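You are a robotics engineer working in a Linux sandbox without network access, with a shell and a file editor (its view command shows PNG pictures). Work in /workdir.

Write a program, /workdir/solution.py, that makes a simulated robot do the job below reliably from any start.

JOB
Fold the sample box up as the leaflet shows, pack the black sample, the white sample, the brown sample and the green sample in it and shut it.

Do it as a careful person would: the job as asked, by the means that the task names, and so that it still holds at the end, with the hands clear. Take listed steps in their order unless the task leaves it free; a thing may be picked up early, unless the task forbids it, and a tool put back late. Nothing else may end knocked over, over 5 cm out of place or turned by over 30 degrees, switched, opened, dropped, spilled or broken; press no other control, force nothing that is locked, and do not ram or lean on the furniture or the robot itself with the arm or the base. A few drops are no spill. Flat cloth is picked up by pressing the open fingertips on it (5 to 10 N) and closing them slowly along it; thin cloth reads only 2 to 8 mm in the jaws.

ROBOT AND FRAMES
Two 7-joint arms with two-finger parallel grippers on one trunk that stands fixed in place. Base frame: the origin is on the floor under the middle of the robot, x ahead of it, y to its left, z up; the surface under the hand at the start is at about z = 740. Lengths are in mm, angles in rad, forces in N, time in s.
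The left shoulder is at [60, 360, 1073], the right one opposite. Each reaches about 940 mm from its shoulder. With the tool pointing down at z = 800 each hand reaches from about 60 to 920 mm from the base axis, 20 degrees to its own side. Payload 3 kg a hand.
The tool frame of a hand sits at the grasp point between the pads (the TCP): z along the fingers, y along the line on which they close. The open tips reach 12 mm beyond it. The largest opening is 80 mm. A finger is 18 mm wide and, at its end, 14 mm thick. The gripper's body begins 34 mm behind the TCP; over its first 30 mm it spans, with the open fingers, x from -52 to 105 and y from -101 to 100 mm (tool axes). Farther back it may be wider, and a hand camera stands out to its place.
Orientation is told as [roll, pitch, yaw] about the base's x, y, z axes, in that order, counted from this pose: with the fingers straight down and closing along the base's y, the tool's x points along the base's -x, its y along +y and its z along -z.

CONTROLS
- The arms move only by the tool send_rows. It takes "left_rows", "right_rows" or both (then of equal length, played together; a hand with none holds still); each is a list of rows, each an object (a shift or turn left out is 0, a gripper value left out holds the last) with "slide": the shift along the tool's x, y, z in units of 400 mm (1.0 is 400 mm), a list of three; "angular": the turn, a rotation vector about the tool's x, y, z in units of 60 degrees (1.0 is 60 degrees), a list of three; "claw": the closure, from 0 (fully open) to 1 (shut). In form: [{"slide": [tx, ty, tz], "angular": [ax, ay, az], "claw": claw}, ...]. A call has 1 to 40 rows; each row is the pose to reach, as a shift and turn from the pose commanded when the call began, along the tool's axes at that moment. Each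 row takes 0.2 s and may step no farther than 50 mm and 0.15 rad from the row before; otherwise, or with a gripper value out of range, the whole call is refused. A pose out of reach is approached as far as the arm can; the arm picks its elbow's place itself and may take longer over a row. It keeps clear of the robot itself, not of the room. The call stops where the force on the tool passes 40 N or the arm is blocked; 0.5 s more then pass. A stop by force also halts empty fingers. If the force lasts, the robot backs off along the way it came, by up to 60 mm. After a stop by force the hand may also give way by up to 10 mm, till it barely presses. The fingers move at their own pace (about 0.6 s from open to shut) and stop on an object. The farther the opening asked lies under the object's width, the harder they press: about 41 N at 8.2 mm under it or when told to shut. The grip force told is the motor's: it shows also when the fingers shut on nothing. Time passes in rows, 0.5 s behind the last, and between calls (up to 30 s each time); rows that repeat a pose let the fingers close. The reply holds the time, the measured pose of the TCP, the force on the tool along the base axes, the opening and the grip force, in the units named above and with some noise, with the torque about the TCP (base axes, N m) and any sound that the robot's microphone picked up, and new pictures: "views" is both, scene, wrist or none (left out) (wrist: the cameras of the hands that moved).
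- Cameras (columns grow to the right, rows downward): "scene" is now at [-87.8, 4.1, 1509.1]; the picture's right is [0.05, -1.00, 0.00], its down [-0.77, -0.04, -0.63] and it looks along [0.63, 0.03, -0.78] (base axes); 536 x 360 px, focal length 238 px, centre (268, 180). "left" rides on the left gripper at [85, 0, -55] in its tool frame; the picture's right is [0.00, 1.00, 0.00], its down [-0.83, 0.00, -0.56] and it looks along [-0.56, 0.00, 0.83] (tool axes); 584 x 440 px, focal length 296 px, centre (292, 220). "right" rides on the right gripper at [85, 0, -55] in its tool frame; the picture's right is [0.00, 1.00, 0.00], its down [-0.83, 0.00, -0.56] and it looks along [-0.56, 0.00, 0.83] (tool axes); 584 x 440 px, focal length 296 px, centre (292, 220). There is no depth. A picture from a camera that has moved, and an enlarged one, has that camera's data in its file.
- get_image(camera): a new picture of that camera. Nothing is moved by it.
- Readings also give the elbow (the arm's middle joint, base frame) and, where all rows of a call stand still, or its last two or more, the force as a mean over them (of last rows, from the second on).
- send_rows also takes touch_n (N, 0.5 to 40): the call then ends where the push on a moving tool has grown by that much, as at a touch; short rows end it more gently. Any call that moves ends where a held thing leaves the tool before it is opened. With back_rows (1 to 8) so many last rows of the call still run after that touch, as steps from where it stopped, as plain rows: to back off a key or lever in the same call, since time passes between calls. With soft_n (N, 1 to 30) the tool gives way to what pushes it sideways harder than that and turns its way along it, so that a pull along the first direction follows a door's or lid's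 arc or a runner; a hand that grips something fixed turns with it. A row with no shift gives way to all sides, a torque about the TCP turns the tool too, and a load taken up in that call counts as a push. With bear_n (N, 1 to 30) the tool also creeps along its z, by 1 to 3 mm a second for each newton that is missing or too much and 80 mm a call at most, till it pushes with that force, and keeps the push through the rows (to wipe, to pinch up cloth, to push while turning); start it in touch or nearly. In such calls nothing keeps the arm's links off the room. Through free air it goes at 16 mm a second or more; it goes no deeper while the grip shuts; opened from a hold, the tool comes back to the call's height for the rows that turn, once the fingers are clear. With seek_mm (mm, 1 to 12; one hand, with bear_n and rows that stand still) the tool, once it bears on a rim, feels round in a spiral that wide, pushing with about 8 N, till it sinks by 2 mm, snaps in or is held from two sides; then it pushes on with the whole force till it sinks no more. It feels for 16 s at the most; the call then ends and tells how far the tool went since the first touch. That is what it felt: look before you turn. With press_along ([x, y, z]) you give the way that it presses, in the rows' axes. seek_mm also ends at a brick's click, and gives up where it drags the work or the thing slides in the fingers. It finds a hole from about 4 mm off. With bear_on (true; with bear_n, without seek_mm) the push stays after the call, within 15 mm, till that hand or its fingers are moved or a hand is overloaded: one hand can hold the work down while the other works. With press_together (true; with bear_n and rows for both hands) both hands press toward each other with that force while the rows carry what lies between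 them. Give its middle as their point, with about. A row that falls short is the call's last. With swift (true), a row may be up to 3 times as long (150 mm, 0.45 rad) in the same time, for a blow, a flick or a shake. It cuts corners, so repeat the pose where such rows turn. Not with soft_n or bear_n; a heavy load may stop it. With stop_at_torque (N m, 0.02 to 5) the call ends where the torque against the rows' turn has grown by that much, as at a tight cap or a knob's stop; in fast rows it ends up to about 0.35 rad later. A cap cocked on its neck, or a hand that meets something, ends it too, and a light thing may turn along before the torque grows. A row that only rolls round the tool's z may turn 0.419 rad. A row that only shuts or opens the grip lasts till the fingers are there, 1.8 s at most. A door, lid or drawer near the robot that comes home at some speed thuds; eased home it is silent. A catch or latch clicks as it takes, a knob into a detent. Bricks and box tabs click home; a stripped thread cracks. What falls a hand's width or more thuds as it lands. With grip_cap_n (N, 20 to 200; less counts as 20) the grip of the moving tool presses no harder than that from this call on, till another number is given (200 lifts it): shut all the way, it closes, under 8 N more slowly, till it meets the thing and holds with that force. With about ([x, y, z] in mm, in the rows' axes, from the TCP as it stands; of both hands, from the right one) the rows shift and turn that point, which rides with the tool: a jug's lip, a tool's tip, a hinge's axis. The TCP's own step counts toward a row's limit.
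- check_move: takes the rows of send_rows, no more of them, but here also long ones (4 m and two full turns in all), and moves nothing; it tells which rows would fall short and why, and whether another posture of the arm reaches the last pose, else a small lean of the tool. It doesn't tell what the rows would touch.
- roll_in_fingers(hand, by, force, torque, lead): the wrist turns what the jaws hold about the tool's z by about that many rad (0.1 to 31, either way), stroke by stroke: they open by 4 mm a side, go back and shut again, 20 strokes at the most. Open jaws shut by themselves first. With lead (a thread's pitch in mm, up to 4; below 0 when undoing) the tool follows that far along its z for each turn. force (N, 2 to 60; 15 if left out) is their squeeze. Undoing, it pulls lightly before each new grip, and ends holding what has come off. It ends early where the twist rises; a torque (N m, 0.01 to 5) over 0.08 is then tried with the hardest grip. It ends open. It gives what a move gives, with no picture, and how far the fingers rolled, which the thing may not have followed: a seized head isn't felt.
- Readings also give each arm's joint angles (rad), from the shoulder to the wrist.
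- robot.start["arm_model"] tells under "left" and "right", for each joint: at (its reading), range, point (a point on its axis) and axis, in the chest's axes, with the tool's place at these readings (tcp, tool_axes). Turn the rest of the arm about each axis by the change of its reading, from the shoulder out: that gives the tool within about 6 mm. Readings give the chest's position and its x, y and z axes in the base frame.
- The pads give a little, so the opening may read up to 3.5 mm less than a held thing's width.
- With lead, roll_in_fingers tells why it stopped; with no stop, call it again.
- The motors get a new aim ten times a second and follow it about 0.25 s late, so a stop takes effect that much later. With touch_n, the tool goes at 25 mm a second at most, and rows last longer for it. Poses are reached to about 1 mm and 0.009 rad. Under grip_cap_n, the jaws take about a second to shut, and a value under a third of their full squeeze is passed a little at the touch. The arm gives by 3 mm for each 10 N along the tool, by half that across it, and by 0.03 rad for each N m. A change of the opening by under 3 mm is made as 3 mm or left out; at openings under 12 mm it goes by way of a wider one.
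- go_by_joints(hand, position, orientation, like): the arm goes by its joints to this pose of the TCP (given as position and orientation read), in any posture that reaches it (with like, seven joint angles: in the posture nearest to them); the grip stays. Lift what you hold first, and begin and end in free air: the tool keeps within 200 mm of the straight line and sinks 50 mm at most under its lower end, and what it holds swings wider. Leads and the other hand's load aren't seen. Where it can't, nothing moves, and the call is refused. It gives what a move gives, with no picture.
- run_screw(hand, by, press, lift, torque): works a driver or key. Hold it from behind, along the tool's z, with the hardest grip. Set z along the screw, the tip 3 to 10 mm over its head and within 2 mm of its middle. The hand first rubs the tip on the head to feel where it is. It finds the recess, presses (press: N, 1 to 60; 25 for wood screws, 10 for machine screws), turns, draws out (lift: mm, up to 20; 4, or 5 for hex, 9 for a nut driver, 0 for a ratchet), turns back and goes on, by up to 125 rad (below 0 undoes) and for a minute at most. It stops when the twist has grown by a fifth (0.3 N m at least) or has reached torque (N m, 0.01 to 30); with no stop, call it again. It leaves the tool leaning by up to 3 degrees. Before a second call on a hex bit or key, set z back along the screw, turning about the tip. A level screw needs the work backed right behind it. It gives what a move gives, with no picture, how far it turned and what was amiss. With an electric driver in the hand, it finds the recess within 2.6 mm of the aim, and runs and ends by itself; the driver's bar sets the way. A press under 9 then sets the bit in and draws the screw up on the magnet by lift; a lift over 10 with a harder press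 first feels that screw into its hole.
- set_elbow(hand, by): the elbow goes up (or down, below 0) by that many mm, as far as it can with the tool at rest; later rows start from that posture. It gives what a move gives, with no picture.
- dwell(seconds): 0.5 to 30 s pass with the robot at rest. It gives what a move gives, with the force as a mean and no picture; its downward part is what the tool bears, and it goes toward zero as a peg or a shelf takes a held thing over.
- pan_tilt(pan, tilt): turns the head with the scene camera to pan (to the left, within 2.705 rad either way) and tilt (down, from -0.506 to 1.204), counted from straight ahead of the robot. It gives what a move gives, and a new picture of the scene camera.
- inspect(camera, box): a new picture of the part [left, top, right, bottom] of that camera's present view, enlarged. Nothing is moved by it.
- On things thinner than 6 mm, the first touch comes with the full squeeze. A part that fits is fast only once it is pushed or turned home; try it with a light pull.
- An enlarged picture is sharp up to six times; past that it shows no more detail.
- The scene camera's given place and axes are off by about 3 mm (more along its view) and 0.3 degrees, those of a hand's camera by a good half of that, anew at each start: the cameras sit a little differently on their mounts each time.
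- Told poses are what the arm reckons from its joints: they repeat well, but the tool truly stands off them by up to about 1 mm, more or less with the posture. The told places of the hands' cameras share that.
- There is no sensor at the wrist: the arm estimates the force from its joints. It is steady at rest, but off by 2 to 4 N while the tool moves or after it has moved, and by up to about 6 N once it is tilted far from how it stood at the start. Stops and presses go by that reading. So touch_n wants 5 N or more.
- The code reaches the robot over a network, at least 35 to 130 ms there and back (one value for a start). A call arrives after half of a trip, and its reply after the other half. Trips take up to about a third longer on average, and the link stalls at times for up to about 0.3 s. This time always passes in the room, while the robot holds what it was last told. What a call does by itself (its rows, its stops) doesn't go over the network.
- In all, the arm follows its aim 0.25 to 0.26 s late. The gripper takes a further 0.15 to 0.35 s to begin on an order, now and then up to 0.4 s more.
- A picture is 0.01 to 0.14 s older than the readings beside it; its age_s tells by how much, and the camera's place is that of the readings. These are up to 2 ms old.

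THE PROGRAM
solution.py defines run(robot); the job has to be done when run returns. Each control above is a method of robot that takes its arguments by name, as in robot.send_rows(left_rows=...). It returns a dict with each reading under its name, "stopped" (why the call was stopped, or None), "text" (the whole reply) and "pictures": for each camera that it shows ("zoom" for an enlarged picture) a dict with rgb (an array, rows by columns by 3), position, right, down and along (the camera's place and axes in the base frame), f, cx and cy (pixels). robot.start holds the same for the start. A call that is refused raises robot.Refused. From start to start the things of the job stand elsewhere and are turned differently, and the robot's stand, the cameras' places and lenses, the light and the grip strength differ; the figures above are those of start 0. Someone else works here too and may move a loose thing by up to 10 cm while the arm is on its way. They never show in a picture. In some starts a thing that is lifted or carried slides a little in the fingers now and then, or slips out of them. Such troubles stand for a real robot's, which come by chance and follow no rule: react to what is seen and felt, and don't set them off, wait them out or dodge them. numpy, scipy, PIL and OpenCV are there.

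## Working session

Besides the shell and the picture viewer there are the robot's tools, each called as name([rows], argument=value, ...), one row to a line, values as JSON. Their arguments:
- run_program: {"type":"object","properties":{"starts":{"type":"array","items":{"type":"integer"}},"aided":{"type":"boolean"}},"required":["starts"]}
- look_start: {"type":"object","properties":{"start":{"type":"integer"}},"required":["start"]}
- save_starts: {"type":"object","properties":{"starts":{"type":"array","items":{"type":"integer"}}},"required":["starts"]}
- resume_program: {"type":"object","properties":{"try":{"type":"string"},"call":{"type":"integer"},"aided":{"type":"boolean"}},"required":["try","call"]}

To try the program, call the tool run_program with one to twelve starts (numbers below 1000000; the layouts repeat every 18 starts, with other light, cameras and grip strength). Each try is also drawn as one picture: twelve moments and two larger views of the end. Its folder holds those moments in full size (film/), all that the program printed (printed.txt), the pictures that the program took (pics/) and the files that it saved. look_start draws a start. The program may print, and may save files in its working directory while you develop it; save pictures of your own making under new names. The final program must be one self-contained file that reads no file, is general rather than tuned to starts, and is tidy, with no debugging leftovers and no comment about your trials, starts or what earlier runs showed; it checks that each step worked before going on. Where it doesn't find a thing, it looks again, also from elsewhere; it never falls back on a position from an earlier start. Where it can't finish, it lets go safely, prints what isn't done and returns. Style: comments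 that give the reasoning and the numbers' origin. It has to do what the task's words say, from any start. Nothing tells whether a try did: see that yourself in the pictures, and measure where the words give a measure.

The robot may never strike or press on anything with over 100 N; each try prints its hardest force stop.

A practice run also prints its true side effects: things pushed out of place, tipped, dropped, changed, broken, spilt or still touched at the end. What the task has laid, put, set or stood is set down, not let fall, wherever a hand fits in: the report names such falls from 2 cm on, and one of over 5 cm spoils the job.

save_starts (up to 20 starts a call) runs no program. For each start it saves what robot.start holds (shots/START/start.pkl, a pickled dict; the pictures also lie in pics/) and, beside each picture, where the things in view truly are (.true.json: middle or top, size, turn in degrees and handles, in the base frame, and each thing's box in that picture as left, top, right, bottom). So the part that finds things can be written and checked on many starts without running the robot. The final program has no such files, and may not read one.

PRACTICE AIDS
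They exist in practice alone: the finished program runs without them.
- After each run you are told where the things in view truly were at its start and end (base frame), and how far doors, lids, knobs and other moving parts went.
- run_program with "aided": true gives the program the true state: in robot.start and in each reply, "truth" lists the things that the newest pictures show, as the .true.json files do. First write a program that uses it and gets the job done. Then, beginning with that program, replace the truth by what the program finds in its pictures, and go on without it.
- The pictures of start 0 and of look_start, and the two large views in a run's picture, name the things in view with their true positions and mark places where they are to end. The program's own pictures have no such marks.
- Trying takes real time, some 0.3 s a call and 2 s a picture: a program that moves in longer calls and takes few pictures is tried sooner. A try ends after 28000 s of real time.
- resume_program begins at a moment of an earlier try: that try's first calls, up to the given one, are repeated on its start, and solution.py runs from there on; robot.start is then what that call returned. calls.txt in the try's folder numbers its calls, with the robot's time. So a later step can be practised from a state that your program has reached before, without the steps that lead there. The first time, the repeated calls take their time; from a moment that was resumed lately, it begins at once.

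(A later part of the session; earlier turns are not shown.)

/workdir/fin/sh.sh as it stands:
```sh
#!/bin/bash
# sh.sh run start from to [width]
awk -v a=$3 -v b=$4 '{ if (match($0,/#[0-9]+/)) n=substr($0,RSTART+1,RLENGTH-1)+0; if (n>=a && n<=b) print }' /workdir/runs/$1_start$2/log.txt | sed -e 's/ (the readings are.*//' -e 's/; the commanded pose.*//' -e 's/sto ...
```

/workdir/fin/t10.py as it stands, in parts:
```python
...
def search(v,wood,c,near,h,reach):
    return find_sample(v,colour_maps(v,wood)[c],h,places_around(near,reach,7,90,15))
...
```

```bash
cd /workdir/runs; for f in 0[5-9]*/log.txt 10*/log.txt; do awk -v f=$f '/^STEP/{st=$4" "$5} /STOP/ && /passed its limit/{print f, st, $0}' $f; done | sed -e 's/  */ /g' | cut -c1-220
```

```text
060_start12/log.txt left side #32 53 send_ 7 {'bear_n': 28, 'bear_on': True} R(70.1,19.4,15.3) F(-2,0,0) w0.0 STOP stopped in row 2 (right hand): the force on the tool passed its limit at 40 N (the readings are from afte
060_start12/log.txt green sample #383 701 send_ 3 R(40.1,42.7,17.3) F(-1,-1,0) w50.1 STOP stopped in row 1 (right hand): the force on the tool passed its limit at 40 N (the readings are from after the 
065_start18/log.txt right wing #330 614 send_ 5 R(143.9,187.2,25.9) F(1,2,-2) w0.0 STOP stopped in row 3 (left hand): the force on the tool passed its limit at 50 N (the readings are from after the 
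065_start18/log.txt right wing #357 653 send_ 5 R(143.8,188.3,25.8) F(-0,3,-0) w0.0 STOP stopped in row 3 (left hand): the force on the tool passed its limit at 44 N (the readings are from after the 
065_start18/log.txt right wing #402 722 send_ 5 R(145.3,185.0,24.9) F(-0,3,-1) w0.0 STOP stopped in row 4 (left hand): the force on the tool passed its limit at 50 N (the readings are from after the 
065_start19/log.txt left wing #379 674 send_ 5 L(-146.0,185.5,23.9) F(-1,1,0) w0.0 STOP stopped in row 4 (right hand): the force on the tool passed its limit at 57 N (the readings are from after the 
065_start23/log.txt right wing #295 553 send_ 5 R(145.6,184.4,25.0) F(1,-0,-0) w0.0 STOP stopped in row 4 (left hand): the force on the tool passed its limit at 55 N (the readings are from after the 
065_start23/log.txt right wing #322 594 send_ 7 R(140.9,186.9,30.8) F(-0,1,-0) w0.0 STOP stopped in row 7 (left hand): the force on the tool passed its limit at 64 N (the readings are from after the 
065_start23/log.txt right wing #348 635 send_ 5 R(145.3,183.8,23.1) F(0,1,1) w0.0 STOP stopped in row 4 (left hand): the force on the tool passed its limit at 69 N (the readings are from after the 
065_start23/log.txt right wing #376 678 send_ 5 R(146.2,186.8,24.8) F(1,1,-1) w0.0 STOP stopped in row 4 (left hand): the force on the tool passed its limit at 52 N (the readings are from after the 
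065_start23/log.txt right wing #403 718 send_ 5 R(145.7,186.7,25.3) F(-0,0,0) w0.0 STOP stopped in row 4 (left hand): the force on the tool passed its limit at 63 N (the readings are from after the 
065_start25/log.txt front wall #395 723 send_ 27 L(-75.1,-16.0,107.7) F(-1,0,1) w0.0 R(23.0,-81.4,109.2) F(1,-0,0) w30.4 STOP stopped in row 3 (right hand): the force on the tool passed its limit at 41 N (the readings ar
065_start25/log.txt front wall #396 724 send_ 15 L(-85.0,-30.6,114.1) F(-3,-1,2) w0.0 STOP stopped in row 2 (right hand): the force on the tool passed its limit at 40 N (the readings are from after the left hand out of r
065_start25/log.txt right wing #472 873 send_ 5 R(140.3,186.6,25.2) F(1,0,-1) w0.0 STOP stopped in row 3 (left hand): the force on the tool passed its limit at 40 N (the readings are from after the 
065_start25/log.txt right wing #502 923 send_ 5 R(139.9,184.9,25.8) F(0,0,0) w0.0 STOP stopped in row 3 (left hand): the force on the tool passed its limit at 45 N (the readings are from after the 
065_start25/log.txt left wing #600 1085 send_ 5 L(-146.0,184.4,23.6) F(1,-1,2) w0.0 STOP stopped in row 4 (right hand): the force on the tool passed its limit at 40 N (the readings are from after the 
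065_start25/log.txt left wing #627 1131 send_ 5 L(-149.1,184.8,22.6) F(-1,-0,-1) w0.0 STOP stopped in row 4 (right hand): the force on the tool passed its limit at 41 N (the readings are from after the 
065_start25/log.txt left wing #675 1209 send_ 5 L(-146.7,184.1,24.5) F(-2,0,-1) w0.0 STOP stopped in row 4 (right hand): the force on the tool passed its limit at 40 N (the readings are from after the 
065_start25/log.txt left wing #718 1278 send_ 18 L(-144.2,184.7,22.6) F(-0,1,-1) w0.0 STOP stopped in row 6 (right hand): the force on the tool passed its limit at 40 N (the readings are from after the 
065_start25/log.txt left wing #748 1327 send_ 6 L(-146.5,186.1,24.5) F(-1,-2,-1) w0.0 STOP stopped in row 5 (right hand): the force on the tool passed its limit at 42 N (the readings are from after the 
065_start29/log.txt right wing #287 545 send_ 5 R(143.8,185.8,25.3) F(1,3,-2) w0.0 STOP stopped in row 4 (left hand): the force on the tool passed its limit at 54 N (the readings are from after the 
065_start29/log.txt right wing #314 584 send_ 5 R(144.5,187.1,25.6) F(-0,1,-1) w0.0 STOP stopped in row 4 (left hand): the force on the tool passed its limit at 165 N (the readings are from after the 
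065_start29/log.txt right wing #379 688 send_ 18 R(143.0,187.3,24.0) F(0,0,-0) w0.0 STOP stopped in row 8 (left hand): the force on the tool passed its limit at 40 N (the readings are from after the 
065_start29/log.txt right wing #408 734 send_ 5 R(143.9,185.4,24.4) F(1,2,-0) w0.0 STOP stopped in row 4 (left hand): the force on the tool passed its limit at 171 N (the readings are from after the 
065_start29/log.txt right wing #452 806 send_ 5 R(145.3,183.0,24.6) F(1,0,-2) w0.0 STOP stopped in row 4 (left hand): the force on the tool passed its limit at 43 N (the readings are from after the 
065_start30/log.txt left wing #333 614 send_ 5 L(-144.4,183.0,26.2) F(-1,-0,-0) w0.0 STOP stopped in row 3 (right hand): the force on the tool passed its limit at 43 N (the readings are from after the 
065_start35/log.txt right wing #306 554 send_ 18 R(142.6,185.2,24.6) F(0,1,0) w0.0 STOP stopped in row 7 (left hand): the force on the tool passed its limit at 45 N (the readings are from after the 
065_start35/log.txt left wing #382 672 send_ 5 L(-143.6,183.9,24.8) F(-1,1,-1) w0.0 STOP stopped in row 4 (right hand): the force on the tool passed its limit at 41 N (the readings are from after the 
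065_start35/log.txt left wing #408 711 send_ 5 L(-142.9,183.9,26.4) F(-1,0,-0) w0.0 STOP stopped in row 4 (right hand): the force on the tool passed its limit at 44 N (the readings are from after the 
065_start35/log.txt left wing #435 754 send_ 5 L(-142.8,186.2,24.5) F(-2,0,-2) w0.0 STOP stopped in row 4 (right hand): the force on the tool passed its limit at 60 N (the readings are from after the 
065_start35/log.txt left wing #463 793 send_ 5 L(-143.6,185.1,25.3) F(-1,1,-1) w0.0 STOP stopped in row 4 (right hand): the force on the tool passed its limit at 54 N (the readings are from after the 
066_start25/log.txt front wall #309 528 send_ 26 L(-85.1,-25.8,113.5) F(-2,2,-0) w0.0 R(24.6,-84.7,109.9) F(3,0,3) w30.1 STOP stopped in row 4 (right hand): the force on the tool passed its limit at 46 N (the readings ar
080_start53/log.txt front wall #230 415 send_ 7 {'touch_n': 32} R(22.0,-74.8,52.9) F(2,-1,4) w35.9 pin0 STOP stopped in row 4 (right hand): the force on the tool passed its limit at 53 N (the readings are from after the 
086_start62/log.txt #191 385 send_ 2 {'touch_n': 32} L(-23.5,-75.3,51.9) F(1,1,4) w32.5 pin5 STOP stopped in row 2 (left hand): the force on the tool passed its limit at 49 N (the readings are from after the 
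091_start62/log.txt #191 388 send_ 4 {'touch_n': 32} L(-24.9,-67.7,31.7) F(1,-1,-1) w30.0 pin3 STOP stopped in row 3 (right hand): the force on the tool passed its limit at 44 N (the readings are from after the 
094_start53/log.txt #169 376 send_ 2 {'touch_n': 32} R(25.4,-84.7,62.4) F(1,-2,3) w32.1 pin3 STOP stopped in row 2 (right hand): the force on the tool passed its limit at 49 N (the readings are from after the 
101_start73/log.txt right side #77 136 send_ 7 R(151.7,-15.1,30.5) F(-0,-1,-0) w0.0 pin-0 STOP stopped in row 7 (left hand): the force on the tool passed its limit at 73 N (the readings are from after the 
101_start76/log.txt left wing #347 606 send_ 5 L(-141.9,185.6,29.3) F(0,-1,-0) w0.0 pin2 STOP stopped in row 3 (right hand): the force on the tool passed its limit at 40 N (the readings are from after the 
```

```bash
cd /workdir/runs; ls -d 0[5-9]* 10* | sed 's/_.*//' | uniq -c | awk '$1>1{printf "%s:%s ",$2,$1}'; echo; for r in 065 ; do d=$(ls -d ${r}_* | head -1); grep -n "def seat" -A48 $d/solution.py; grep -n "def pin(" -A14 $d/solution.py; grep -n "def wing_step" -A8 $d/solution.py; done
```

```text
058:6 059:3 060:6 063:4 064:4 065:8 069:12 077:10 078:4 080:10 085:12 101:12 
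1446:    def seat(self, side, rim, newtons):
1447-        """Feel the card's top, then press the fingertip against the cut edge from the side, a
1448-        hair above the table.  Corrects the rim; returns the reach and height that were asked."""
1449-        length = rim.length
1450-
1451-        def felt():
1452-            return rim.of(self.where(side))
1453-
1454-        self.lower(side, rim.at(length - 20, 7))
1455-        self.go(side, [rim.at(length - 20, 1)], step=1)
1456-        rim.hinge[2] += felt()[1] - CARD
1457-        height = 1.2
1458-        self.go(side, [rim.at(length - 20, 7), rim.at(length + 10, 7), rim.at(length + 10, 3),
1459-                       rim.at(length + 8, height)], step=12)
1460-        for reach in (length + 5, length + 2):
1461-            height += 0.7 * (0.9 - felt()[1])
1462-            self.go(side, [rim.at(reach, height)])
1463-        height += 0.7 * (0.9 - felt()[1])
1464-        idle, reach = self.arms.force(side), length - 2.5
1465-        for _ in range(5):
1466-            self.go(side, [rim.at(reach, height)], step=3, hold=1)
1467-            push = (self.arms.force(side) - idle) @ self.eyes.box.axes @ rim.out
1468-            if push > newtons - 1.5:
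1469-                break
1470-            reach -= min(2.5, (newtons - push) / 3)     # the arm gives 1 mm for 3 N
1471-        if push < 3:
1472-            raise Trouble("the card's edge was not felt")
1473-        shift = felt()[0] - length
1474-        rim.hinge += shift * rim.out
1475-        return reach - shift, height
1476-
1477-    def raise_rim(self, side, rim):
1478-        """No finger gets under flat card, but friction on the cut edge carries it up along its
1479-        arc.  Let down from 42 degrees it stays some 10 mm up, and the fingertip goes below it."""
1480-        reach, height = self.seat(side, rim, 8.5)
1481-        length = rim.length
1482-
1483-        def on_arc(angle, radius):
1484-            return rim.at(*(radius * ray(angle) + (0, height - 0.7)))
1485-
1486-        self.go(side, [on_arc(angle, reach) for angle in range(6, 43, 6)], step=5)
1487-        self.go(side, [on_arc(32, reach + 1), on_arc(22, length + 0.5), on_arc(14, length + 3),
1488-                       rim.at(length + 6, 8), rim.at(length + 6, 3)], step=8)
1489-        rim.hinge += 0.5 * rim.out
1490-
1491-    def bend(self, side, rim, peak, seconds):
1492-        length = rim.length
1493-        way = [rim.at((length - np.interp(angle, (16, 50), (2.5, 0))) * cos(angle),
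1494-                      max(3, length * sin(angle) - 7)) for angle in range(16, 73, 7)]
1201:    def pin(self, side, pose):
1202-        """Hold the card down, hard enough that it does not slide while a crease is bent."""
1203-        self.lower(side, pose)
1204-        # The arm may stand 3 mm off what it was told, and pressing has to begin in touch.
1205-        idle, depth = self.arms.force(side)[2], self.where(side)[2] - (TIP + CARD - 2)
1206-        for _ in range(4):
1207-            self.go(side, [pose._replace(point=pose.point - depth * UP)], step=1.2)
1208-            if self.arms.force(side)[2] - idle > 4:
1209-                return self.arms.bear(side, 28)
1210-            depth += 1.5
1211-        raise Trouble("the card was not felt under the fingers")
1212-
1213-    # ----------------------------------------------------------------- getting ready
1214-
1215-    def get_ready(self):
1440:    def wing_step(self, side):
1441-        # Well short of square: only the wings' spring against the sides keeps the lid shut.
1442-        rim = Rim((side * 97.3, 185), (side, 0), 35.2, (0, -1, 0))
1443-        return self.crease_step(f"{NAME[side]} wing", side, rim,
1444-                                pin_pose(-side * 73, 240, (-side, 0, 0), 8), 102, 4, 57, 9)
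1445-
1446-    def seat(self, side, rim, newtons):
1447-        """Feel the card's top, then press the fingertip against the cut edge from the side, a
1448-        hair above the table.  Corrects the rim; returns the reach and height that were asked."""
```

```bash
cd /workdir/runs; cat > /tmp/pre.py <<'E'
import re,glob,numpy as np
R=[]
for f in sorted(glob.glob('069*/log.txt')+glob.glob('077*/log.txt')+glob.glob('080*/log.txt')+glob.glob('085*/log.txt')+glob.glob('101*/log.txt')):
    st=''
    for l in open(f):
        if l.startswith('STEP'): st=' '.join(l.split()[3:5])
        if "'bear_n': 28" in l:
            m=re.search(r'F\(([-\d]+),([-\d]+),([-\d]+)\)',l); F=np.array(m.groups(),float)
            R.append((np.hypot(*F[:2]),f[:11],st,l.split()[0],F))
R.sort(key=lambda r:-r[0])
print(len(R),np.percentile([r[0] for r in R],[10,50,75,90,95,99]))
for r in R[:25]: print(r)
E
python3 /tmp/pre.py; cd /workdir/fin; sed -n 476,505p f6_job.py
```

```text
389 [ 7.21110255  9.43398113 10.63014581 11.66190379 12.20655562 13.35509926]
(np.float64(13.601470508735444), '080_start46', "flap ['left',", '#243', array([  8., -11.,  28.]))
(np.float64(13.601470508735444), '085_start59', 'left wing', '#325', array([  8., -11.,  28.]))
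(np.float64(13.45362404707371), '069_start45', 'right wing', '#271', array([ -9., -10.,  27.]))
(np.float64(13.45362404707371), '080_start49', 'right wing', '#302', array([ -9., -10.,  29.]))
(np.float64(13.341664064126334), '069_start40', 'left wing', '#329', array([  3., -13.,  28.]))
(np.float64(13.152946437965905), '101_start72', 'right wing', '#331', array([ -2., -13.,  27.]))
(np.float64(13.0), '069_start42', 'right ears', '#98', array([ -5., -12.,  30.]))
(np.float64(12.806248474865697), '085_start60', "flap ['left',", '#248', array([  8., -10.,  28.]))
(np.float64(12.806248474865697), '085_start65', "flap ['left',", '#254', array([10., -8., 29.]))
(np.float64(12.806248474865697), '085_start65', 'left wing', '#322', array([  8., -10.,  30.]))
(np.float64(12.727922061357855), '069_start49', 'right wing', '#269', array([-9., -9., 29.]))
(np.float64(12.649110640673518), '069_start38', 'left wing', '#308', array([  4., -12.,  27.]))
(np.float64(12.649110640673518), '080_start37', 'right wing', '#266', array([ -4., -12.,  29.]))
(np.float64(12.529964086141668), '085_start62', 'front wall', '#183', array([11., -6., 27.]))
(np.float64(12.529964086141668), '085_start62', 'front wall', '#289', array([11., -6., 27.]))
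(np.float64(12.36931687685298), '085_start63', "flap ['left',", '#262', array([  3., -12.,  28.]))
(np.float64(12.206555615733702), '069_start38', "flap ['left',", '#237', array([  7., -10.,  29.]))
(np.float64(12.206555615733702), '080_start46', 'left wing', '#311', array([  7., -10.,  28.]))
(np.float64(12.206555615733702), '085_start59', 'right wing', '#290', array([ -7., -10.,  29.]))
(np.float64(12.206555615733702), '085_start61', "flap ['left',", '#251', array([  7., -10.,  28.]))
(np.float64(12.206555615733702), '101_start66', "flap ['right',", '#274', array([-10.,  -7.,  29.]))
(np.float64(12.165525060596439), '069_start44', 'right side', '#79', array([  2., -12.,  29.]))
(np.float64(12.083045973594572), '069_start47', 'right ears', '#113', array([ -5., -11.,  28.]))
(np.float64(12.083045973594572), '080_start48', 'right wing', '#313', array([-11.,  -5.,  28.]))
(np.float64(12.083045973594572), '080_start53', 'left ears', '#138', array([11., -5., 29.]))

    # ----------------------------------------------------------------- single creases

    def crease_step(self, name, worker, rim, pin, peak, seconds, aim, leeway):
        """Card bent to `peak` and held for some seconds keeps about 0.62 of the bend beyond its
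        first 10 degrees.  It is to rest at `aim`, and is bent again if it lacks over `leeway`."""
        def work():
            self.come({worker: rim.at(rim.length - 20, 8), -worker: pin})
            self.pin(-worker, pin)
            bend_to = peak
            for _ in range(3):
                if self.eyes.angles[name] < 12:
                    self.raise_rim(worker, rim)
                else:
                    self.lower(worker, rim.at(rim.length + 7, 4))
                self.bend(worker, rim, bend_to, seconds)
                # The hand's camera is to see the panel aslant, not edge on.
                self.go(worker, [rim.at(-FINGER if aim < 75 else 60, HOVER - TIP)])
                self.eyes.angles[name] = aim
                self.eyes.look(hands=[worker], scan=[name], loose=children(name))
                lack = aim - self.eyes.angles[name]
                if lack <= leeway:
                    return
                if lack < 15:
                    bend_to = min(bend_to + lack / 0.62, 172)
            if lack > 2 * leeway:
                raise Trouble(f"it stands at {self.eyes.angles[name]:.0f} degrees")

        rests = [tuple(pin.point), tuple(rim.at(rim.length - 20, 0).point)]
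        return Step(name, work, {worker: rim.extremes(), -worker: [pin]}, rests, [name])
```

```bash
cd /workdir/fin; cat f5_poses.py | sed -n 1,18p; sed -n 70,175p f5_poses.py; grep -n "SAMPLE\b.*=\|BOARD.*=\|COLOURS.*=" f2_model.py; grep -n "def home_of" -A16 f*.py; grep -n "def look_around" -A48 f*.py
```

```text
# --------------------------------------------------------------------------- poses on the box

# A fingertip is 14 thick and 18 wide and ends 12 beyond the TCP.
TIP, FINGER, HALF_WIDTH = 12.0, 14.0, 9.0
HOVER = 90.0        # a TCP at this height passes well over the walls (44) and the samples (32)


def raised(pose, height=HOVER):
    return pose._replace(point=vec(*pose.point[:2], max(pose.point[2], height)))


def own_side_pose(side, x, y, height, yaw):
    """Shut fingers pointing down, in the base frame; y and yaw are mirrored for the two arms."""
    return Pose(vec(x, -side * y, TABLE + height), pointing_down(side * yaw), 0)


            + along * ray(wall + rest) + CARD / 2 * ray(wall + rest - 90))


def lid_point(wall, lid, along, inward):
    """(v, z) of a point of the lid, with the back wall and the lid at these angles."""
    return (vec(81.5, CARD / 2) + 42.5 * ray(wall)
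            + along * ray(wall + lid) + inward * ray(wall + lid + 90))


def wing_pose(side, wall, lid, u):
    """One corner of a fingertip on a wing, half way up it.  The hand leans outward more and more,
    so that the finger keeps off the lid's edge while its corner tucks the wing in."""
    lean = np.interp(wall + lid, (0, 90), (8, 25))
    axes = turned(UP, 12 * side) @ tool_axes((side, 0, 0), (-side * sin(lean), 0, -cos(lean)))
    corner = vec(-HALF_WIDTH, -side * FINGER, TIP)
    return Pose(vec(side * u, *lid_point(wall, lid, 118, 19)) - axes @ corner, axes, 0)


def aside_pose(side):
    """Clear of the half shut lid; the right hand also makes room for the left."""
    return Pose(vec(side * 180 + 40, -10, 150), tool_axes((side, 0, 0)), 0)


def lid_top_pose(lid):
    """The left fingertip on the nearly shut lid, close to the flap."""
    v, z = lid_point(90, lid, 135, -CARD / 2)
    return Pose(vec(-55, v + FINGER, z + TIP), tool_axes((-1, 0, 0)), 0)


def flap_push_pose(v, z):
    """The right fingertip in front of the flap, leaning back to keep the hand off the lid."""
    axes = tool_axes((1, 0, 0), (0, sin(25), -cos(25)))
    return Pose(vec(65, v, z) - TIP * axes[:, 2] - FINGER * vec(0, cos(25), sin(25)), axes, 0)


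# Two rows of two, with room for a finger before the front row and between the rows.  Each sample
# is held a little off its middle, so that in the back row the far finger passes between the ears.
SLOTS = dict(zip(COLOURS, ((-41, -20), (41, -20), (-41, 48), (41, 48))))
OFF_MIDDLE = 5.0
GRIP_HEIGHT = 14.5      # of the TCP over a sample's foot: the tips stay 2.5 above what it lies on
CARRY = 44 + 12 + GRIP_HEIGHT       # a sample travels low, 12 over the walls


def grip_pose(colour, sample, gap):
    """The hand across a sample, in the base frame.  Pointing straight down it reaches 795 from
    the shoulder; each degree of lean adds 3.5 to that, and lowers one fingertip."""
    axes = pointing_down(wrap(sample.yaw, 90, 180))
    point = sample.origin + GRIP_HEIGHT * UP - OFF_MIDDLE * np.sign(SLOTS[colour][0]) * axes[:, 0]
    far, bearing = polar(point - shoulder(RIGHT))
    lean = np.clip((far - 790) / 3.5, 0, 15)
    return Pose(point + (gap / 2 + FINGER / 2) * sin(lean) * UP,
                turned((sin(bearing), -cos(bearing), 0), lean) @ axes, gap)


def survey_pose(colour, sample):
    """The hand's camera nearly straight over a sample.  Seen aslant, its faces blur its outline
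    and its polished top mirrors the lamps."""
    axes = grip_pose(colour, sample, 60).axes
    return Pose(vec(*sample.place[:2], TABLE + 100) - 35 * axes[:, 0], axes, 60)


def lies_packed(sample, box, others):
    """Whether a sample lies between the walls and leaves room for the others and the fingers."""
    corners = box.to_own(sample.to_base(grid((-0.5, 0.5), (-0.5, 0.5), [0]) * SAMPLE))[:, :2]
    low, high = corners.min(0), corners.max(0)
    return (low > (-103, -77)).all() and (high < (103, 79)).all() and all(
        ((low > SLOTS[other] + half) | (high < SLOTS[other] - half)).any()
        for other in others for half in (vec(37, 24), vec(15, 41)))


def slot_pose(colour, height):
    u, v = SLOTS[colour]
    return Pose(vec(u - OFF_MIDDLE * np.sign(u), v, height), tool_axes((1, 0, 0)))
43:BOARD = vec(100, 310, 12)
44:SAMPLE = vec(70, 45, 20)
46:COLOURS = ("black", "white", "brown", "green")
f6_job.py:119:    def home_of(self, colour):
f6_job.py-120-        """A sample's place in the row on the board."""
f6_job.py-121-        board = self.around.board
f6_job.py-122-        x, y, _ = board.to_base(place_on_board(colour))
f6_job.py-123-        return Frame(x, y, board.yaw, BOARD[2])
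f6_job.py-124-
f6_job.py-125-    def sample_in(self, view, colour, near, reach, heights):
f6_job.py-126-        """The sample within this reach, lying at one of these heights, or None.  Shadows and
f6_job.py-127-        corners of the box score up to a half."""
f6_job.py-128-        likeness = colour_maps(view, self.wood)[colour]
f6_job.py-129-        places = places_around(near * (1, 1, 0), reach, 7, 90, 15)
f6_job.py-130-        sample, score = max((find_sample(view, likeness, height, places) for height in heights),
f6_job.py-131-                            key=lambda found: found[1])
f6_job.py-132-        return sample if score > 0.55 else None
f6_job.py-133-
f6_job.py-134-
f6_job.py-135-class Job:
f6_job.py:89:    def look_around(self, colours):
f6_job.py-90-        """Find the leaflet, the board and those samples that are not yet packed."""
f6_job.py-91-        view, around = self.overview(), self.around
f6_job.py-92-        places = (places_around(around.leaflet.place, 130, 13, 20, 5) if around.leaflet else
f6_job.py-93-                  grid(np.arange(450, 1100, 16), np.arange(-600, 900, 16), span(45, 5) - 90))
f6_job.py-94-        leaflet, score = find_leaflet(view, places)
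f6_job.py-95-        if score > 0.15:
f6_job.py-96-            around.leaflet = leaflet
f6_job.py-97-        if len(colours) > 2:
f6_job.py-98-            places = (places_around(around.board.place, 130, 13, 32, 8) if around.board else
f6_job.py-99-                      grid(np.arange(280, 920, 16), span(600, 16), np.arange(-180, 180, 8)))
f6_job.py-100-            board, score = find_board(view, colour_maps(view, self.wood), colours, places)
f6_job.py-101-            if score > 0.55:
f6_job.py-102-                around.board = board
f6_job.py-103-        if not around.leaflet or not around.board:
f6_job.py-104-            raise Trouble("the leaflet or the sample board is not to be seen")
f6_job.py-105-        around.samples = {}
f6_job.py-106-        close = colours and self.zoom(around.board.to_base(grid((-90, 90), (-190, 190), [20])))
f6_job.py-107-        for colour in colours:
f6_job.py-108-            home = self.home_of(colour).origin
f6_job.py-109-            sample = self.sample_in(close, colour, home, 21, [BOARD[2]])
f6_job.py-110-            if not sample:
f6_job.py-111-                # One that was moved lies near its home, one that slipped on the way to the box.
f6_job.py-112-                middle = (home + self.box.origin) / 2
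f6_job.py-113-                reach = np.abs(home - middle).max() + 130
f6_job.py-114-                wide = self.zoom(middle + grid((-reach, reach), (-reach, reach), [0]))
f6_job.py-115-                sample = self.sample_in(wide, colour, middle, reach, [CARD])
f6_job.py-116-            if sample:
f6_job.py-117-                around.samples[colour] = sample
f6_job.py-118-
f6_job.py-119-    def home_of(self, colour):
f6_job.py-120-        """A sample's place in the row on the board."""
f6_job.py-121-        board = self.around.board
f6_job.py-122-        x, y, _ = board.to_base(place_on_board(colour))
f6_job.py-123-        return Frame(x, y, board.yaw, BOARD[2])
f6_job.py-124-
f6_job.py-125-    def sample_in(self, view, colour, near, reach, heights):
f6_job.py-126-        """The sample within this reach, lying at one of these heights, or None.  Shadows and
f6_job.py-127-        corners of the box score up to a half."""
f6_job.py-128-        likeness = colour_maps(view, self.wood)[colour]
f6_job.py-129-        places = places_around(near * (1, 1, 0), reach, 7, 90, 15)
f6_job.py-130-        sample, score = max((find_sample(view, likeness, height, places) for height in heights),
f6_job.py-131-                            key=lambda found: found[1])
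f6_job.py-132-        return sample if score > 0.55 else None
f6_job.py-133-
f6_job.py-134-
f6_job.py-135-class Job:
f6_job.py-136-    # Parked hands leave the table in view of the head, and the elbows stand out so that the
f6_job.py-137-    # wrists can pass each other.  The posture is the same for both (mirrored) arms.
```

```bash
cd /workdir/fin; ./sh.sh 101 75 372 440 210 | head -70; ls ../runs/101_start75/state_* ../runs/101_start74/state_* | tr '\n' ' '
```

```text
  #372 646 15  R(209.5,87.7,71.6) F(-2,0,1) w14.3 STOP row 4 (right hand): the held thing left the tool
PRINT #372 Trouble with the black sample: row 4 (right hand): the held thing left the tool
  #373 648 3  R(209.4,87.9,71.7) F(-1,0,1) w35.0  
  #374 649 3  R(209.6,86.7,129.5) F(1,1,0) w35.0  
  #375 652 13  R(555.9,-172.9,189.5) F(-1,-0,-1) w0.0  
  #376 653 go_by  {hand: right} L(-543.2,51.3,190.0) F(-0,-1,1) w0.0 R(556.1,-172.0,190.3) F(-2,0,-0) w0.0  
 LOOK #377 p97 share (0.77) (457.9,18.4,-78.4) err (-0.1,-0.6,-0.4) fw 90/89, wt 80/80, iw 99/98, flap 101/101, ls 87/89, lfe 90/90, lbe 85/84, lw 55/57, rs 83/89, rfe 90/90, rbe 91/90, rw 58/57
 AROUND p99 leaflet (730,480,-80) (728,483,-81) board (560,-168,80) edge (287,100,0) samples bl(654,-184,-101) wh(604,-179,74) br(527,-165,76) gr(451,-151,84) (4,1,1,1)
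STEP #381 t=653 black sample [right] room 19
  #382 657 12  R(205.2,164.4,99.7) F(-1,0,1) w60.1  
 SAMPLE #383 p100 black right reach 140 h12 0.91 (657,-185,80) err(1.7,0.3,0.0) z12 h3 0.72 (658,-183,78) err(-0.6,1.2,-2.0) z12
  #384 659 4  R(242.8,152.7,62.3) F(-1,0,0) w60.1  
  #385 660 8 {touch_n: 10} R(244.6,153.0,44.3) F(1,-0,1) w60.1 STOP row 6 (right hand): changed by as much as was asked
PRINT #385 Trouble with the black sample: the fingers met something beside it
  #386 662 5  R(243.7,152.4,129.4) F(-1,-1,1) w60.1  
  #387 666 15  R(554.8,-173.2,188.8) F(-1,1,0) w0.0  
 LOOK #388 p101 share (0.76) (457.9,18.5,-78.4) err (-0.1,-0.5,-0.4) fw 90/89, wt 80/80, iw 99/98, flap 101/101, ls 87/89, lfe 90/90, lbe 85/84, lw 55/57, rs 83/89, rfe 90/90, rbe 91/90, rw 58/57
 AROUND p103 leaflet (730,480,-80) (728,483,-81) board (560,-168,80) edge (287,100,0) samples bl(654,-184,79) wh(603,-179,75) br(527,-165,76) gr(451,-151,84) (4,2,1,1)
STEP #392 t=666 black sample [right] room 19
  #393 670 12  R(203.8,163.3,99.4) F(-0,-0,1) w59.8  
 SAMPLE #394 p104 black right reach 140 h12 0.91 (658,-185,81) err(1.8,1.5,1.0) z12 h3 0.76 (659,-183,78) err(-0.8,1.8,-2.0) z12
  #395 671 4  R(243.5,153.8,60.9) F(0,-0,0) w59.8  
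  #396 673 8 {touch_n: 10} R(244.8,153.5,44.3) F(1,1,2) w59.8 STOP row 6 (right hand): changed by as much as was asked
PRINT #396 Trouble with the black sample: the fingers met something beside it
  #397 675 5  R(243.5,153.2,129.8) F(0,0,2) w59.8  
  #398 679 15  R(555.8,-172.3,188.6) F(-1,0,0) w0.0  
  #399 680 go_by  {hand: right} L(-542.6,51.2,190.1) F(-0,-1,0) w0.0 R(555.2,-172.2,189.5) F(-1,1,0) w0.0  
 LOOK #400 p105 share (0.78) (457.9,18.4,-78.5) err (-0.1,-0.6,-0.5) fw 90/89, wt 80/80, iw 99/98, flap 101/101, ls 87/89, lfe 90/90, lbe 85/84, lw 55/57, rs 83/89, rfe 90/90, rbe 91/90, rw 58/57
 AROUND p107 leaflet (730,480,-80) (728,483,-81) board (560,-168,80) edge (287,100,0) samples bl(654,-184,79) wh(604,-179,74) br(527,-165,76) gr(451,-151,-96) (4,1,1,1)
STEP #404 t=680 black sample [right] room 19
  #405 684 12  R(204.2,164.0,99.3) F(-1,1,-0) w60.1  
 SAMPLE #406 p108 black right reach 140 h12 0.89 (657,-185,80) err(2.0,0.4,0.0) z12 h3 0.74 (659,-182,78) err(-1.1,1.7,-2.0) z12
  #407 686 4  R(243.4,151.9,60.9) F(-1,-0,0) w60.1  
  #408 688 8 {touch_n: 10} R(244.5,153.1,44.4) F(-2,0,1) w60.1 STOP row 6 (right hand): changed by as much as was asked
PRINT #408 Trouble with the black sample: the fingers met something beside it
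  #409 690 5  R(242.4,152.3,130.0) F(-2,-1,0) w60.1  
  #410 693 15  R(554.8,-172.5,190.9) F(-2,-1,1) w0.0  
 LOOK #411 p109 share (0.78) (457.9,18.5,-78.4) err (-0.1,-0.5,-0.4) fw 90/89, wt 80/80, iw 99/98, flap 101/101, ls 87/89, lfe 90/90, lbe 85/84, lw 55/57, rs 83/89, rfe 90/90, rbe 91/90, rw 58/57
 AROUND p111 leaflet (730,480,-80) (728,483,-81) board (556,-168,80) edge (287,100,0) samples bl(655,-184,80) wh(603,-179,75) br(528,-165,76) gr(451,-150,84) (3,2,1,1)
STEP #415 t=693 black sample [right] room 19
  #416 697 12  R(203.7,164.1,99.7) F(-2,-0,2) w60.1  
 SAMPLE #417 p112 black right reach 140 h12 0.72 (655,-184,77) err(1.8,-1.8,-3.0) z12 h3 0.74 (658,-183,78) err(-0.6,1.0,-2.0) z12
  #418 698 4  R(240.4,153.6,61.7) F(-0,1,1) w60.1  
  #419 700 10 {touch_n: 10} R(241.4,153.9,44.3) F(-0,1,2) w60.1 STOP row 6 (right hand): changed by as much as was asked
PRINT #419 Trouble with the black sample: the fingers met something beside it
PRINT stopped the black sample failed five times
  #420 702 5  R(242.4,153.8,129.9) F(0,0,1) w60.1  
  #421 706 15  R(555.6,-174.0,189.5) F(0,1,1) w0.0  
  #422 707 go_by  {hand: right} L(-542.9,51.0,190.3) F(1,-0,-1) w0.0 R(555.3,-171.8,190.2) F(0,-0,1) w0.0  
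END #422 t=707 real=1013 [flap, front wall, left ears, left side, left wing, right ears, right side, right wing]
../runs/101_start74/state_120.json ../runs/101_start74/state_172.json ../runs/101_start74/state_223.json ../runs/101_start74/state_24.json ../runs/101_start74/state_258.json ../runs/101_start74/state_295.json ../runs/101_start74/state_330.json ../runs/101_start74/state_344.json ../runs/101_start74/state_364.json ../runs/101_start74/state_383.json ../runs/101_start74/state_397.json ../runs/101_start74/state_417.json ../runs/101_start74/state_436.json ../runs/101_start74/state_57.json ../runs/101_start74/state_89.json ../runs/101_start75/state_121.json ../runs/101_start75/state_151.json ../runs/101_start75/state_194.json ../runs/101_start75/state_25.json ../runs/101_start75/state_261.json ../runs/101_start75/state_294.json ../runs/101_start75/state_330.json ../runs/101_start75/state_363.json ../runs/101_start75/state_379.json ../runs/101_start75/state_390.json ../runs/101_start75/state_402.json ../runs/101_start75/state_413.json ../runs/101_start75/state_58.json ../runs/101_start75/state_91.json 
```

```bash
cd /workdir/runs; for f in 0[5-9]*/log.txt 10*/log.txt; do awk -v f=$f '/^STEP/{st=$4" "$5} /^PRINT/ && st ~ /sample/ {print f, prev; print "     ", $0} {prev=$0}' $f; done | sed -e 's/  */ /g' -e 's/stopped in //; s/(the readings.*//' | cut -c1-200 | grep -v "101_start75" | head -60; cd ../fin;  ./sh.sh 101 74 330 385 170 | grep -v "LOOK\|AROUND"
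```

```text
060_start12/log.txt #383 701 send_ 3 R(40.1,42.7,17.3) F(-1,-1,0) w50.1 STOP row 1 (right hand): the force on the tool passed its limit at 40 N 
 PRINT #383 Trouble with the green sample: row 1 (right hand): the force on the tool passed its limit at 40 N 
060_start12/log.txt #394 717 send_ 9 {'touch_n': 10} R(40.7,40.0,35.0) F(-1,-1,2) w61.8 STOP row 8 (right hand): the force on the tool changed by as much as was asked; the commanded pose now l 
 PRINT #394 Trouble with the green sample: the fingers met something beside it
060_start12/log.txt #405 732 send_ 9 {'touch_n': 10} R(40.4,39.5,35.2) F(0,-2,-0) w61.9 STOP row 8 (right hand): the force on the tool changed by as much as was asked; the commanded pose now l 
 PRINT #405 Trouble with the green sample: the fingers met something beside it
060_start12/log.txt #416 749 send_ 9 {'touch_n': 10} R(42.1,41.9,35.2) F(-2,-2,1) w61.9 STOP row 7 (right hand): the force on the tool changed by as much as was asked; the commanded pose now l 
 PRINT #416 Trouble with the green sample: the fingers met something beside it
060_start12/log.txt #427 765 send_ 9 {'touch_n': 10} R(40.3,39.5,35.2) F(-2,-1,0) w62.1 STOP row 7 (right hand): the force on the tool changed by as much as was asked; the commanded pose now l 
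 PRINT #427 Trouble with the green sample: the fingers met something beside it
060_start12/log.txt 
 PRINT #427 eption, another exception occurred:
065_start27/log.txt #478 866 send_ 10 {'touch_n': 10} R(338.5,227.9,44.8) F(2,1,1) w62.2 STOP row 6 (right hand): the force on the tool changed by as much as was asked; the commanded pose now l 
 PRINT #478 Trouble with the green sample: the fingers met something beside it
065_start27/log.txt #491 881 send_ 10 {'touch_n': 10} R(340.1,229.9,44.8) F(-0,1,3) w61.7 STOP row 6 (right hand): the force on the tool changed by as much as was asked; the commanded pose now l 
 PRINT #491 Trouble with the green sample: the fingers met something beside it
065_start27/log.txt #505 898 send_ 10 {'touch_n': 10} R(339.0,226.8,45.0) F(2,1,2) w62.4 STOP row 6 (right hand): the force on the tool changed by as much as was asked; the commanded pose now l 
 PRINT #505 Trouble with the green sample: the fingers met something beside it
065_start27/log.txt #518 913 send_ 10 {'touch_n': 10} R(338.3,228.2,45.0) F(1,2,-1) w62.4 STOP row 6 (right hand): the force on the tool changed by as much as was asked; the commanded pose now l 
 PRINT #518 Trouble with the green sample: the fingers met something beside it
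065_start27/log.txt #532 929 send_ 10 {'touch_n': 10} R(340.8,229.2,45.1) F(-0,1,-0) w62.4 STOP row 6 (right hand): the force on the tool changed by as much as was asked; the commanded pose now l 
 PRINT #532 Trouble with the green sample: the fingers met something beside it
065_start27/log.txt PRINT #532 Trouble with the green sample: the fingers met something beside it
 PRINT stopped the green sample failed five times
069_start38/log.txt #350 611 send_ 3 R(169.8,-133.2,27.4) F(1,-2,0) w61.8 
 PRINT #350 Trouble with the black sample: the box is not to be seen in the shape that it should have
069_start38/log.txt #373 640 send_ 3 R(171.2,-134.3,25.5) F(-1,-2,0) w62.0 
 PRINT #373 Trouble with the black sample: the box is not to be seen in the shape that it should have
069_start38/log.txt #396 669 send_ 3 R(170.7,-135.8,25.1) F(-0,-2,-0) w62.0 
 PRINT #396 Trouble with the black sample: the box is not to be seen in the shape that it should have
069_start38/log.txt #419 699 send_ 3 R(170.8,-134.3,25.8) F(1,-2,-1) w62.0 
 PRINT #419 Trouble with the black sample: the box is not to be seen in the shape that it should have
069_start38/log.txt #442 728 send_ 3 R(170.5,-135.6,25.5) F(-0,-1,-0) w62.0 
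 PRINT #442 Trouble with the black sample: the box is not to be seen in the shape that it should have
069_start38/log.txt PRINT #442 Trouble with the black sample: the box is not to be seen in the shape that it should have
 PRINT stopped the black sample failed five times
069_start45/log.txt #395 710 send_ 8 {'touch_n': 10} R(306.7,228.4,45.0) F(0,2,1) w62.1 STOP row 7 (right hand): the force on the tool changed by as much as was asked; the commanded pose now l 
 PRINT #395 Trouble with the green sample: the fingers met something beside it
069_start45/log.txt #406 724 send_ 8 {'touch_n': 10} R(306.8,228.2,45.1) F(1,-1,4) w62.3 STOP row 6 (right hand): the force on the tool changed by as much as was asked; the commanded pose now l 
 PRINT #406 Trouble with the green sample: the fingers met something beside it
069_start45/log.txt #418 738 send_ 8 {'touch_n': 10} R(309.5,230.1,44.9) F(-0,1,1) w62.3 STOP row 6 (right hand): the force on the tool changed by as much as was asked; the commanded pose now l 
 PRINT #418 Trouble with the green sample: the fingers met something beside it
069_start45/log.txt #429 753 send_ 8 {'touch_n': 10} R(306.7,228.3,45.2) F(1,1,1) w61.8 STOP row 6 (right hand): the force on the tool changed by as much as was asked; the commanded pose now l 
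 PRINT #429 Trouble with the green sample: the fingers met something beside it
069_start45/log.txt #441 769 send_ 8 {'touch_n': 10} R(310.4,229.9,44.8) F(2,1,2) w61.8 STOP row 6 (right hand): the force on the tool changed by as much as was asked; the commanded pose now l 
 PRINT #441 Trouble with the green sample: the fingers met something beside it
069_start45/log.txt PRINT #441 Trouble with the green sample: the fingers met something beside it
 PRINT stopped the green sample failed five times
069_start46/log.txt #448 778 send_ 8 {'touch_n': 10} R(239.9,369.7,43.8) F(0,0,-1) w62.3 STOP row 7 (right hand): the force on the tool changed by as much as was asked; the commanded pose now l 
 PRINT #448 Trouble with the green sample: the fingers met something beside it
069_start46/log.txt #459 793 send_ 8 {'touch_n': 10} R(240.5,369.6,44.2) F(2,-0,1) w62.4 STOP row 7 (right hand): the force on the tool changed by as much as was asked; the commanded pose now l 
 PRINT #459 Trouble with the green sample: the fingers met something beside it
069_start46/log.txt #469 806 send_ 1 R(240.8,380.9,149.5) F(0,-1,-2) w62.1 right hand out of reach, approached as far as the arm can: row 1 (row 1: the arm is stretched; short by 12.0 mm and 0.035 rad
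 PRINT #469 Trouble with the green sample: a hand cannot reach its place
069_start46/log.txt #478 821 send_ 8 {'touch_n': 10} R(240.6,371.3,44.1) F(1,-1,-1) w62.5 STOP row 5 (right hand): the force on the tool changed by as much as was asked; the commanded pose now l 
 PRINT #478 Trouble with the green sample: the fingers met something beside it
069_start46/log.txt #487 835 send_ 8 {'touch_n': 10} R(238.9,372.3,44.0) F(0,0,-0) w62.2 STOP row 7 (right hand): the force on the tool changed by as much as was asked; the commanded pose now l 
 PRINT #487 Trouble with the green sample: the fingers met something beside it
069_start46/log.txt PRINT #487 Trouble with the green sample: the fingers met something beside it
 PRINT stopped the green sample failed five times
STEP #332 t=596 black sample [right] room 22
  #333 601 12  R(133.2,-128.4,98.8) F(-1,-0,0) w59.9  
 SAMPLE #334 p88 black right reach 140 h12 0.81 (338,-151,-81) err(-1.0,1.7,0.0) z12 h3 0.59 (338,-144,-80) err(6.3,1.1,1.0) z12
  #335 603 4  R(178.2,-128.2,61.1) F(-1,-1,1) w59.9  
  #336 605 8 {touch_n: 10} R(177.1,-129.5,25.2) F(-4,-1,2) w59.9  
  #337 607 3 {grip_cap_n: 200} R(177.2,-129.5,25.2) F(-4,-1,1) w45.1  
  #338 609 3  R(176.8,-129.6,69.6) F(-2,-0,-2) w35.1 STOP row 3 (right hand): the held thing left the tool
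PRINT #338 Trouble with the black sample: row 3 (right hand): the held thing left the tool
  #339 610 3  R(177.0,-129.2,69.4) F(-2,-1,-1) w55.9  
  #340 612 4  R(177.0,-128.9,130.2) F(-1,-0,-2) w55.9  
  #341 616 14  R(585.4,-127.0,189.6) F(-2,-2,-0) w0.0  
STEP #346 t=616 black sample [right] room 22
  #347 621 12  R(131.9,-131.2,100.8) F(-1,-2,0) w60.2  
 SAMPLE #348 p92 black right reach 140 h12 0.82 (338,-152,99) err(1.4,-1.4,0.0) z12 h3 0.62 (336,-147,-84) err(3.7,2.8,-3.0) z12
  #349 623 4  R(177.5,-129.8,62.5) F(-2,-1,1) w60.2  
  #350 625 8 {touch_n: 10} R(177.4,-130.0,26.5) F(-2,-0,2) w60.2  
  #351 626 3 {grip_cap_n: 200} R(177.4,-130.2,26.6) F(-2,-0,2) w44.8  
  #352 628 3  R(177.9,-130.7,70.6) F(-2,-1,-3) w44.8  
  #353 630 11  R(-35.8,-20.0,70.8) F(1,-2,-2) w44.8  
  #356 633 7 {touch_n: 6} R(-36.0,-19.4,42.9) F(-0,-1,-1) w44.8  
  #357 635 9 {touch_n: 6} R(-36.1,-19.7,17.4) F(-2,-1,0) w44.8 STOP row 9 (right hand): changed by as much as was asked
  #358 637 3  R(-35.9,-20.0,17.4) F(-0,-1,1) w49.7  
  #359 638 4  R(-35.6,-20.2,89.7) F(-2,-1,-1) w49.7  
  #360 643 19  R(584.9,-132.0,192.4) F(-2,0,-1) w0.0  
  #361 647 go_by  {hand: right} L(-522.8,34.0,189.8) F(1,1,-1) w0.0 R(586.6,-128.0,189.7) F(-4,1,-2) w0.0  
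STEP #366 t=647 white sample [right] room 22
  #367 650 12  R(140.1,-49.6,98.9) F(-1,-2,0) w60.2  
 SAMPLE #368 p98 white right reach 140 h12 1.00 (416,-142,93) err(-0.9,-0.6,1.0) z12 h3 0.62 (416,-140,93) err(-2.9,-0.5,1.0) z12
  #369 652 3  R(169.9,-51.6,60.8) F(-1,-1,1) w60.2  
  #370 654 8 {touch_n: 10} R(170.1,-50.3,25.3) F(-1,-0,-0) w60.2  
  #371 656 3 {grip_cap_n: 200} R(170.1,-50.3,25.4) F(-1,-0,-0) w45.1  
  #372 657 3  R(170.2,-50.3,69.5) F(-2,-1,-4) w45.1  
  #373 659 6  R(36.2,-22.4,69.4) F(0,-1,-3) w45.1  
  #376 661 7 {touch_n: 6} R(36.5,-21.4,40.6) F(-2,-1,-2) w45.1  
  #377 663 9 {touch_n: 6} R(35.4,-19.9,16.5) F(-1,-1,1) w45.1 STOP row 9 (right hand): changed by as much as was asked
  #378 665 3  R(35.4,-20.0,16.5) F(-2,-1,1) w49.1  
  #379 666 4  R(35.7,-20.5,90.1) F(-2,-0,-2) w49.1  
  #380 671 15  R(586.2,-128.4,190.4) F(-2,-0,-1) w0.0  
STEP #385 t=671 brown sample [right] room 22
```

```bash
cd /workdir/runs; grep -H "the held thing left" 0[5-9]*/log.txt 10*/log.txt | grep -v PRINT | awk '{ for(i=1;i<=NF;i++) if ($i ~ /^R\(/) {print $1,$2,$5,$i,$(i+2); break}}' | grep -v "w3[0-9]\.[0-9]$\|w2[0-9]" | head; grep -H "PRINT.*sample.*left the tool\|PRINT.*sample.*held thing" 0[5-9]*/log.txt 10*/log.txt | cut -c1-170; cd ../fin;  ./sh.sh 101 74 385 436 170 | grep -v "LOOK\|AROUND" | grep -B3 -A3 PRINT; grep -n "def lift" -A12 f6_job.py; grep -n "def go(" -A14 f6_job.py
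```

```text
080_start52/log.txt: #223 3 R(57.8,42.6,17.6) w0.0
080_start52/log.txt: #224 1 R(57.9,42.9,17.7) w0.0
087_start62/log.txt: #198 2 R(58.1,42.8,17.3) w0.0
101_start75/log.txt: #372 15 R(209.5,87.7,71.6) w14.3
069_start49/log.txt:PRINT #357 Trouble with the white sample: stopped in row 7 (right hand): the held thing left the tool; the commanded pose is now the measured one
085_start65/log.txt:PRINT #415 Trouble with the green sample: stopped in row 5 (right hand): the held thing left the tool; the commanded pose is now the measured one
101_start74/log.txt:PRINT #338 Trouble with the black sample: stopped in row 3 (right hand): the held thing left the tool; the commanded pose is now the measured one
101_start74/log.txt:PRINT #391 Trouble with the brown sample: stopped in row 3 (right hand): the held thing left the tool; the commanded pose is now the measured one
101_start75/log.txt:PRINT #372 Trouble with the black sample: stopped in row 4 (right hand): the held thing left the tool; the commanded pose is now the measured one
  #389 679 8 {touch_n: 10} R(184.1,26.9,26.6) F(-2,-1,0) w59.9  
  #390 680 3 {grip_cap_n: 200} R(184.1,26.9,26.6) F(-1,-2,2) w44.8  
  #391 681 3  R(184.0,26.8,70.2) F(-2,-1,-3) w34.8 STOP row 3 (right hand): the held thing left the tool
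PRINT #391 Trouble with the brown sample: row 3 (right hand): the held thing left the tool
  #392 683 3  R(183.9,26.9,70.2) F(-2,-1,-3) w55.6  
  #393 684 3  R(184.5,26.7,130.1) F(-2,-0,-1) w55.6  
  #394 688 12  R(586.2,-128.0,190.2) F(-2,-0,0) w0.0  
203:    def lift(self, side, height=HOVER):
204-        point, axes, _ = self.arms.aim[side]
205-        if point[2] < TABLE + height - 5:
206-            self.arms.move({side: [Pose(vec(*point[:2], TABLE + height), axes)]}, step=20)
207-
208-    def park(self):
209-        self.arms.ease_off()
210-        try:
211-            self.withdraw(SIDES)
212-        except Trouble:
213-            # One arm may be in the other's way: whichever can leave goes first.
214-            for side in SIDES * 2:
215-                with contextlib.suppress(Trouble):
150:    def go(self, side, poses, **options):
151-        return self.go_both({side: poses}, **options)
152-
153-    def go_both(self, ways, **options):
154-        return self.arms.move({side: [self.eyes.box.pose(pose) for pose in way]
155-                               for side, way in ways.items()}, **options)
156-
157-    def go_freely(self, side, poses, step=5, newtons=12, **options):
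158-        if self.go(side, poses, step=step, touch_n=newtons, **options):
159-            raise Trouble(f"the {NAME[side]} hand met something on its way")
160-
161-    def where(self, side):
162-        return self.eyes.box.to_own(self.arms.pose(side).point)
163-
164-    def lag(self, side):
```

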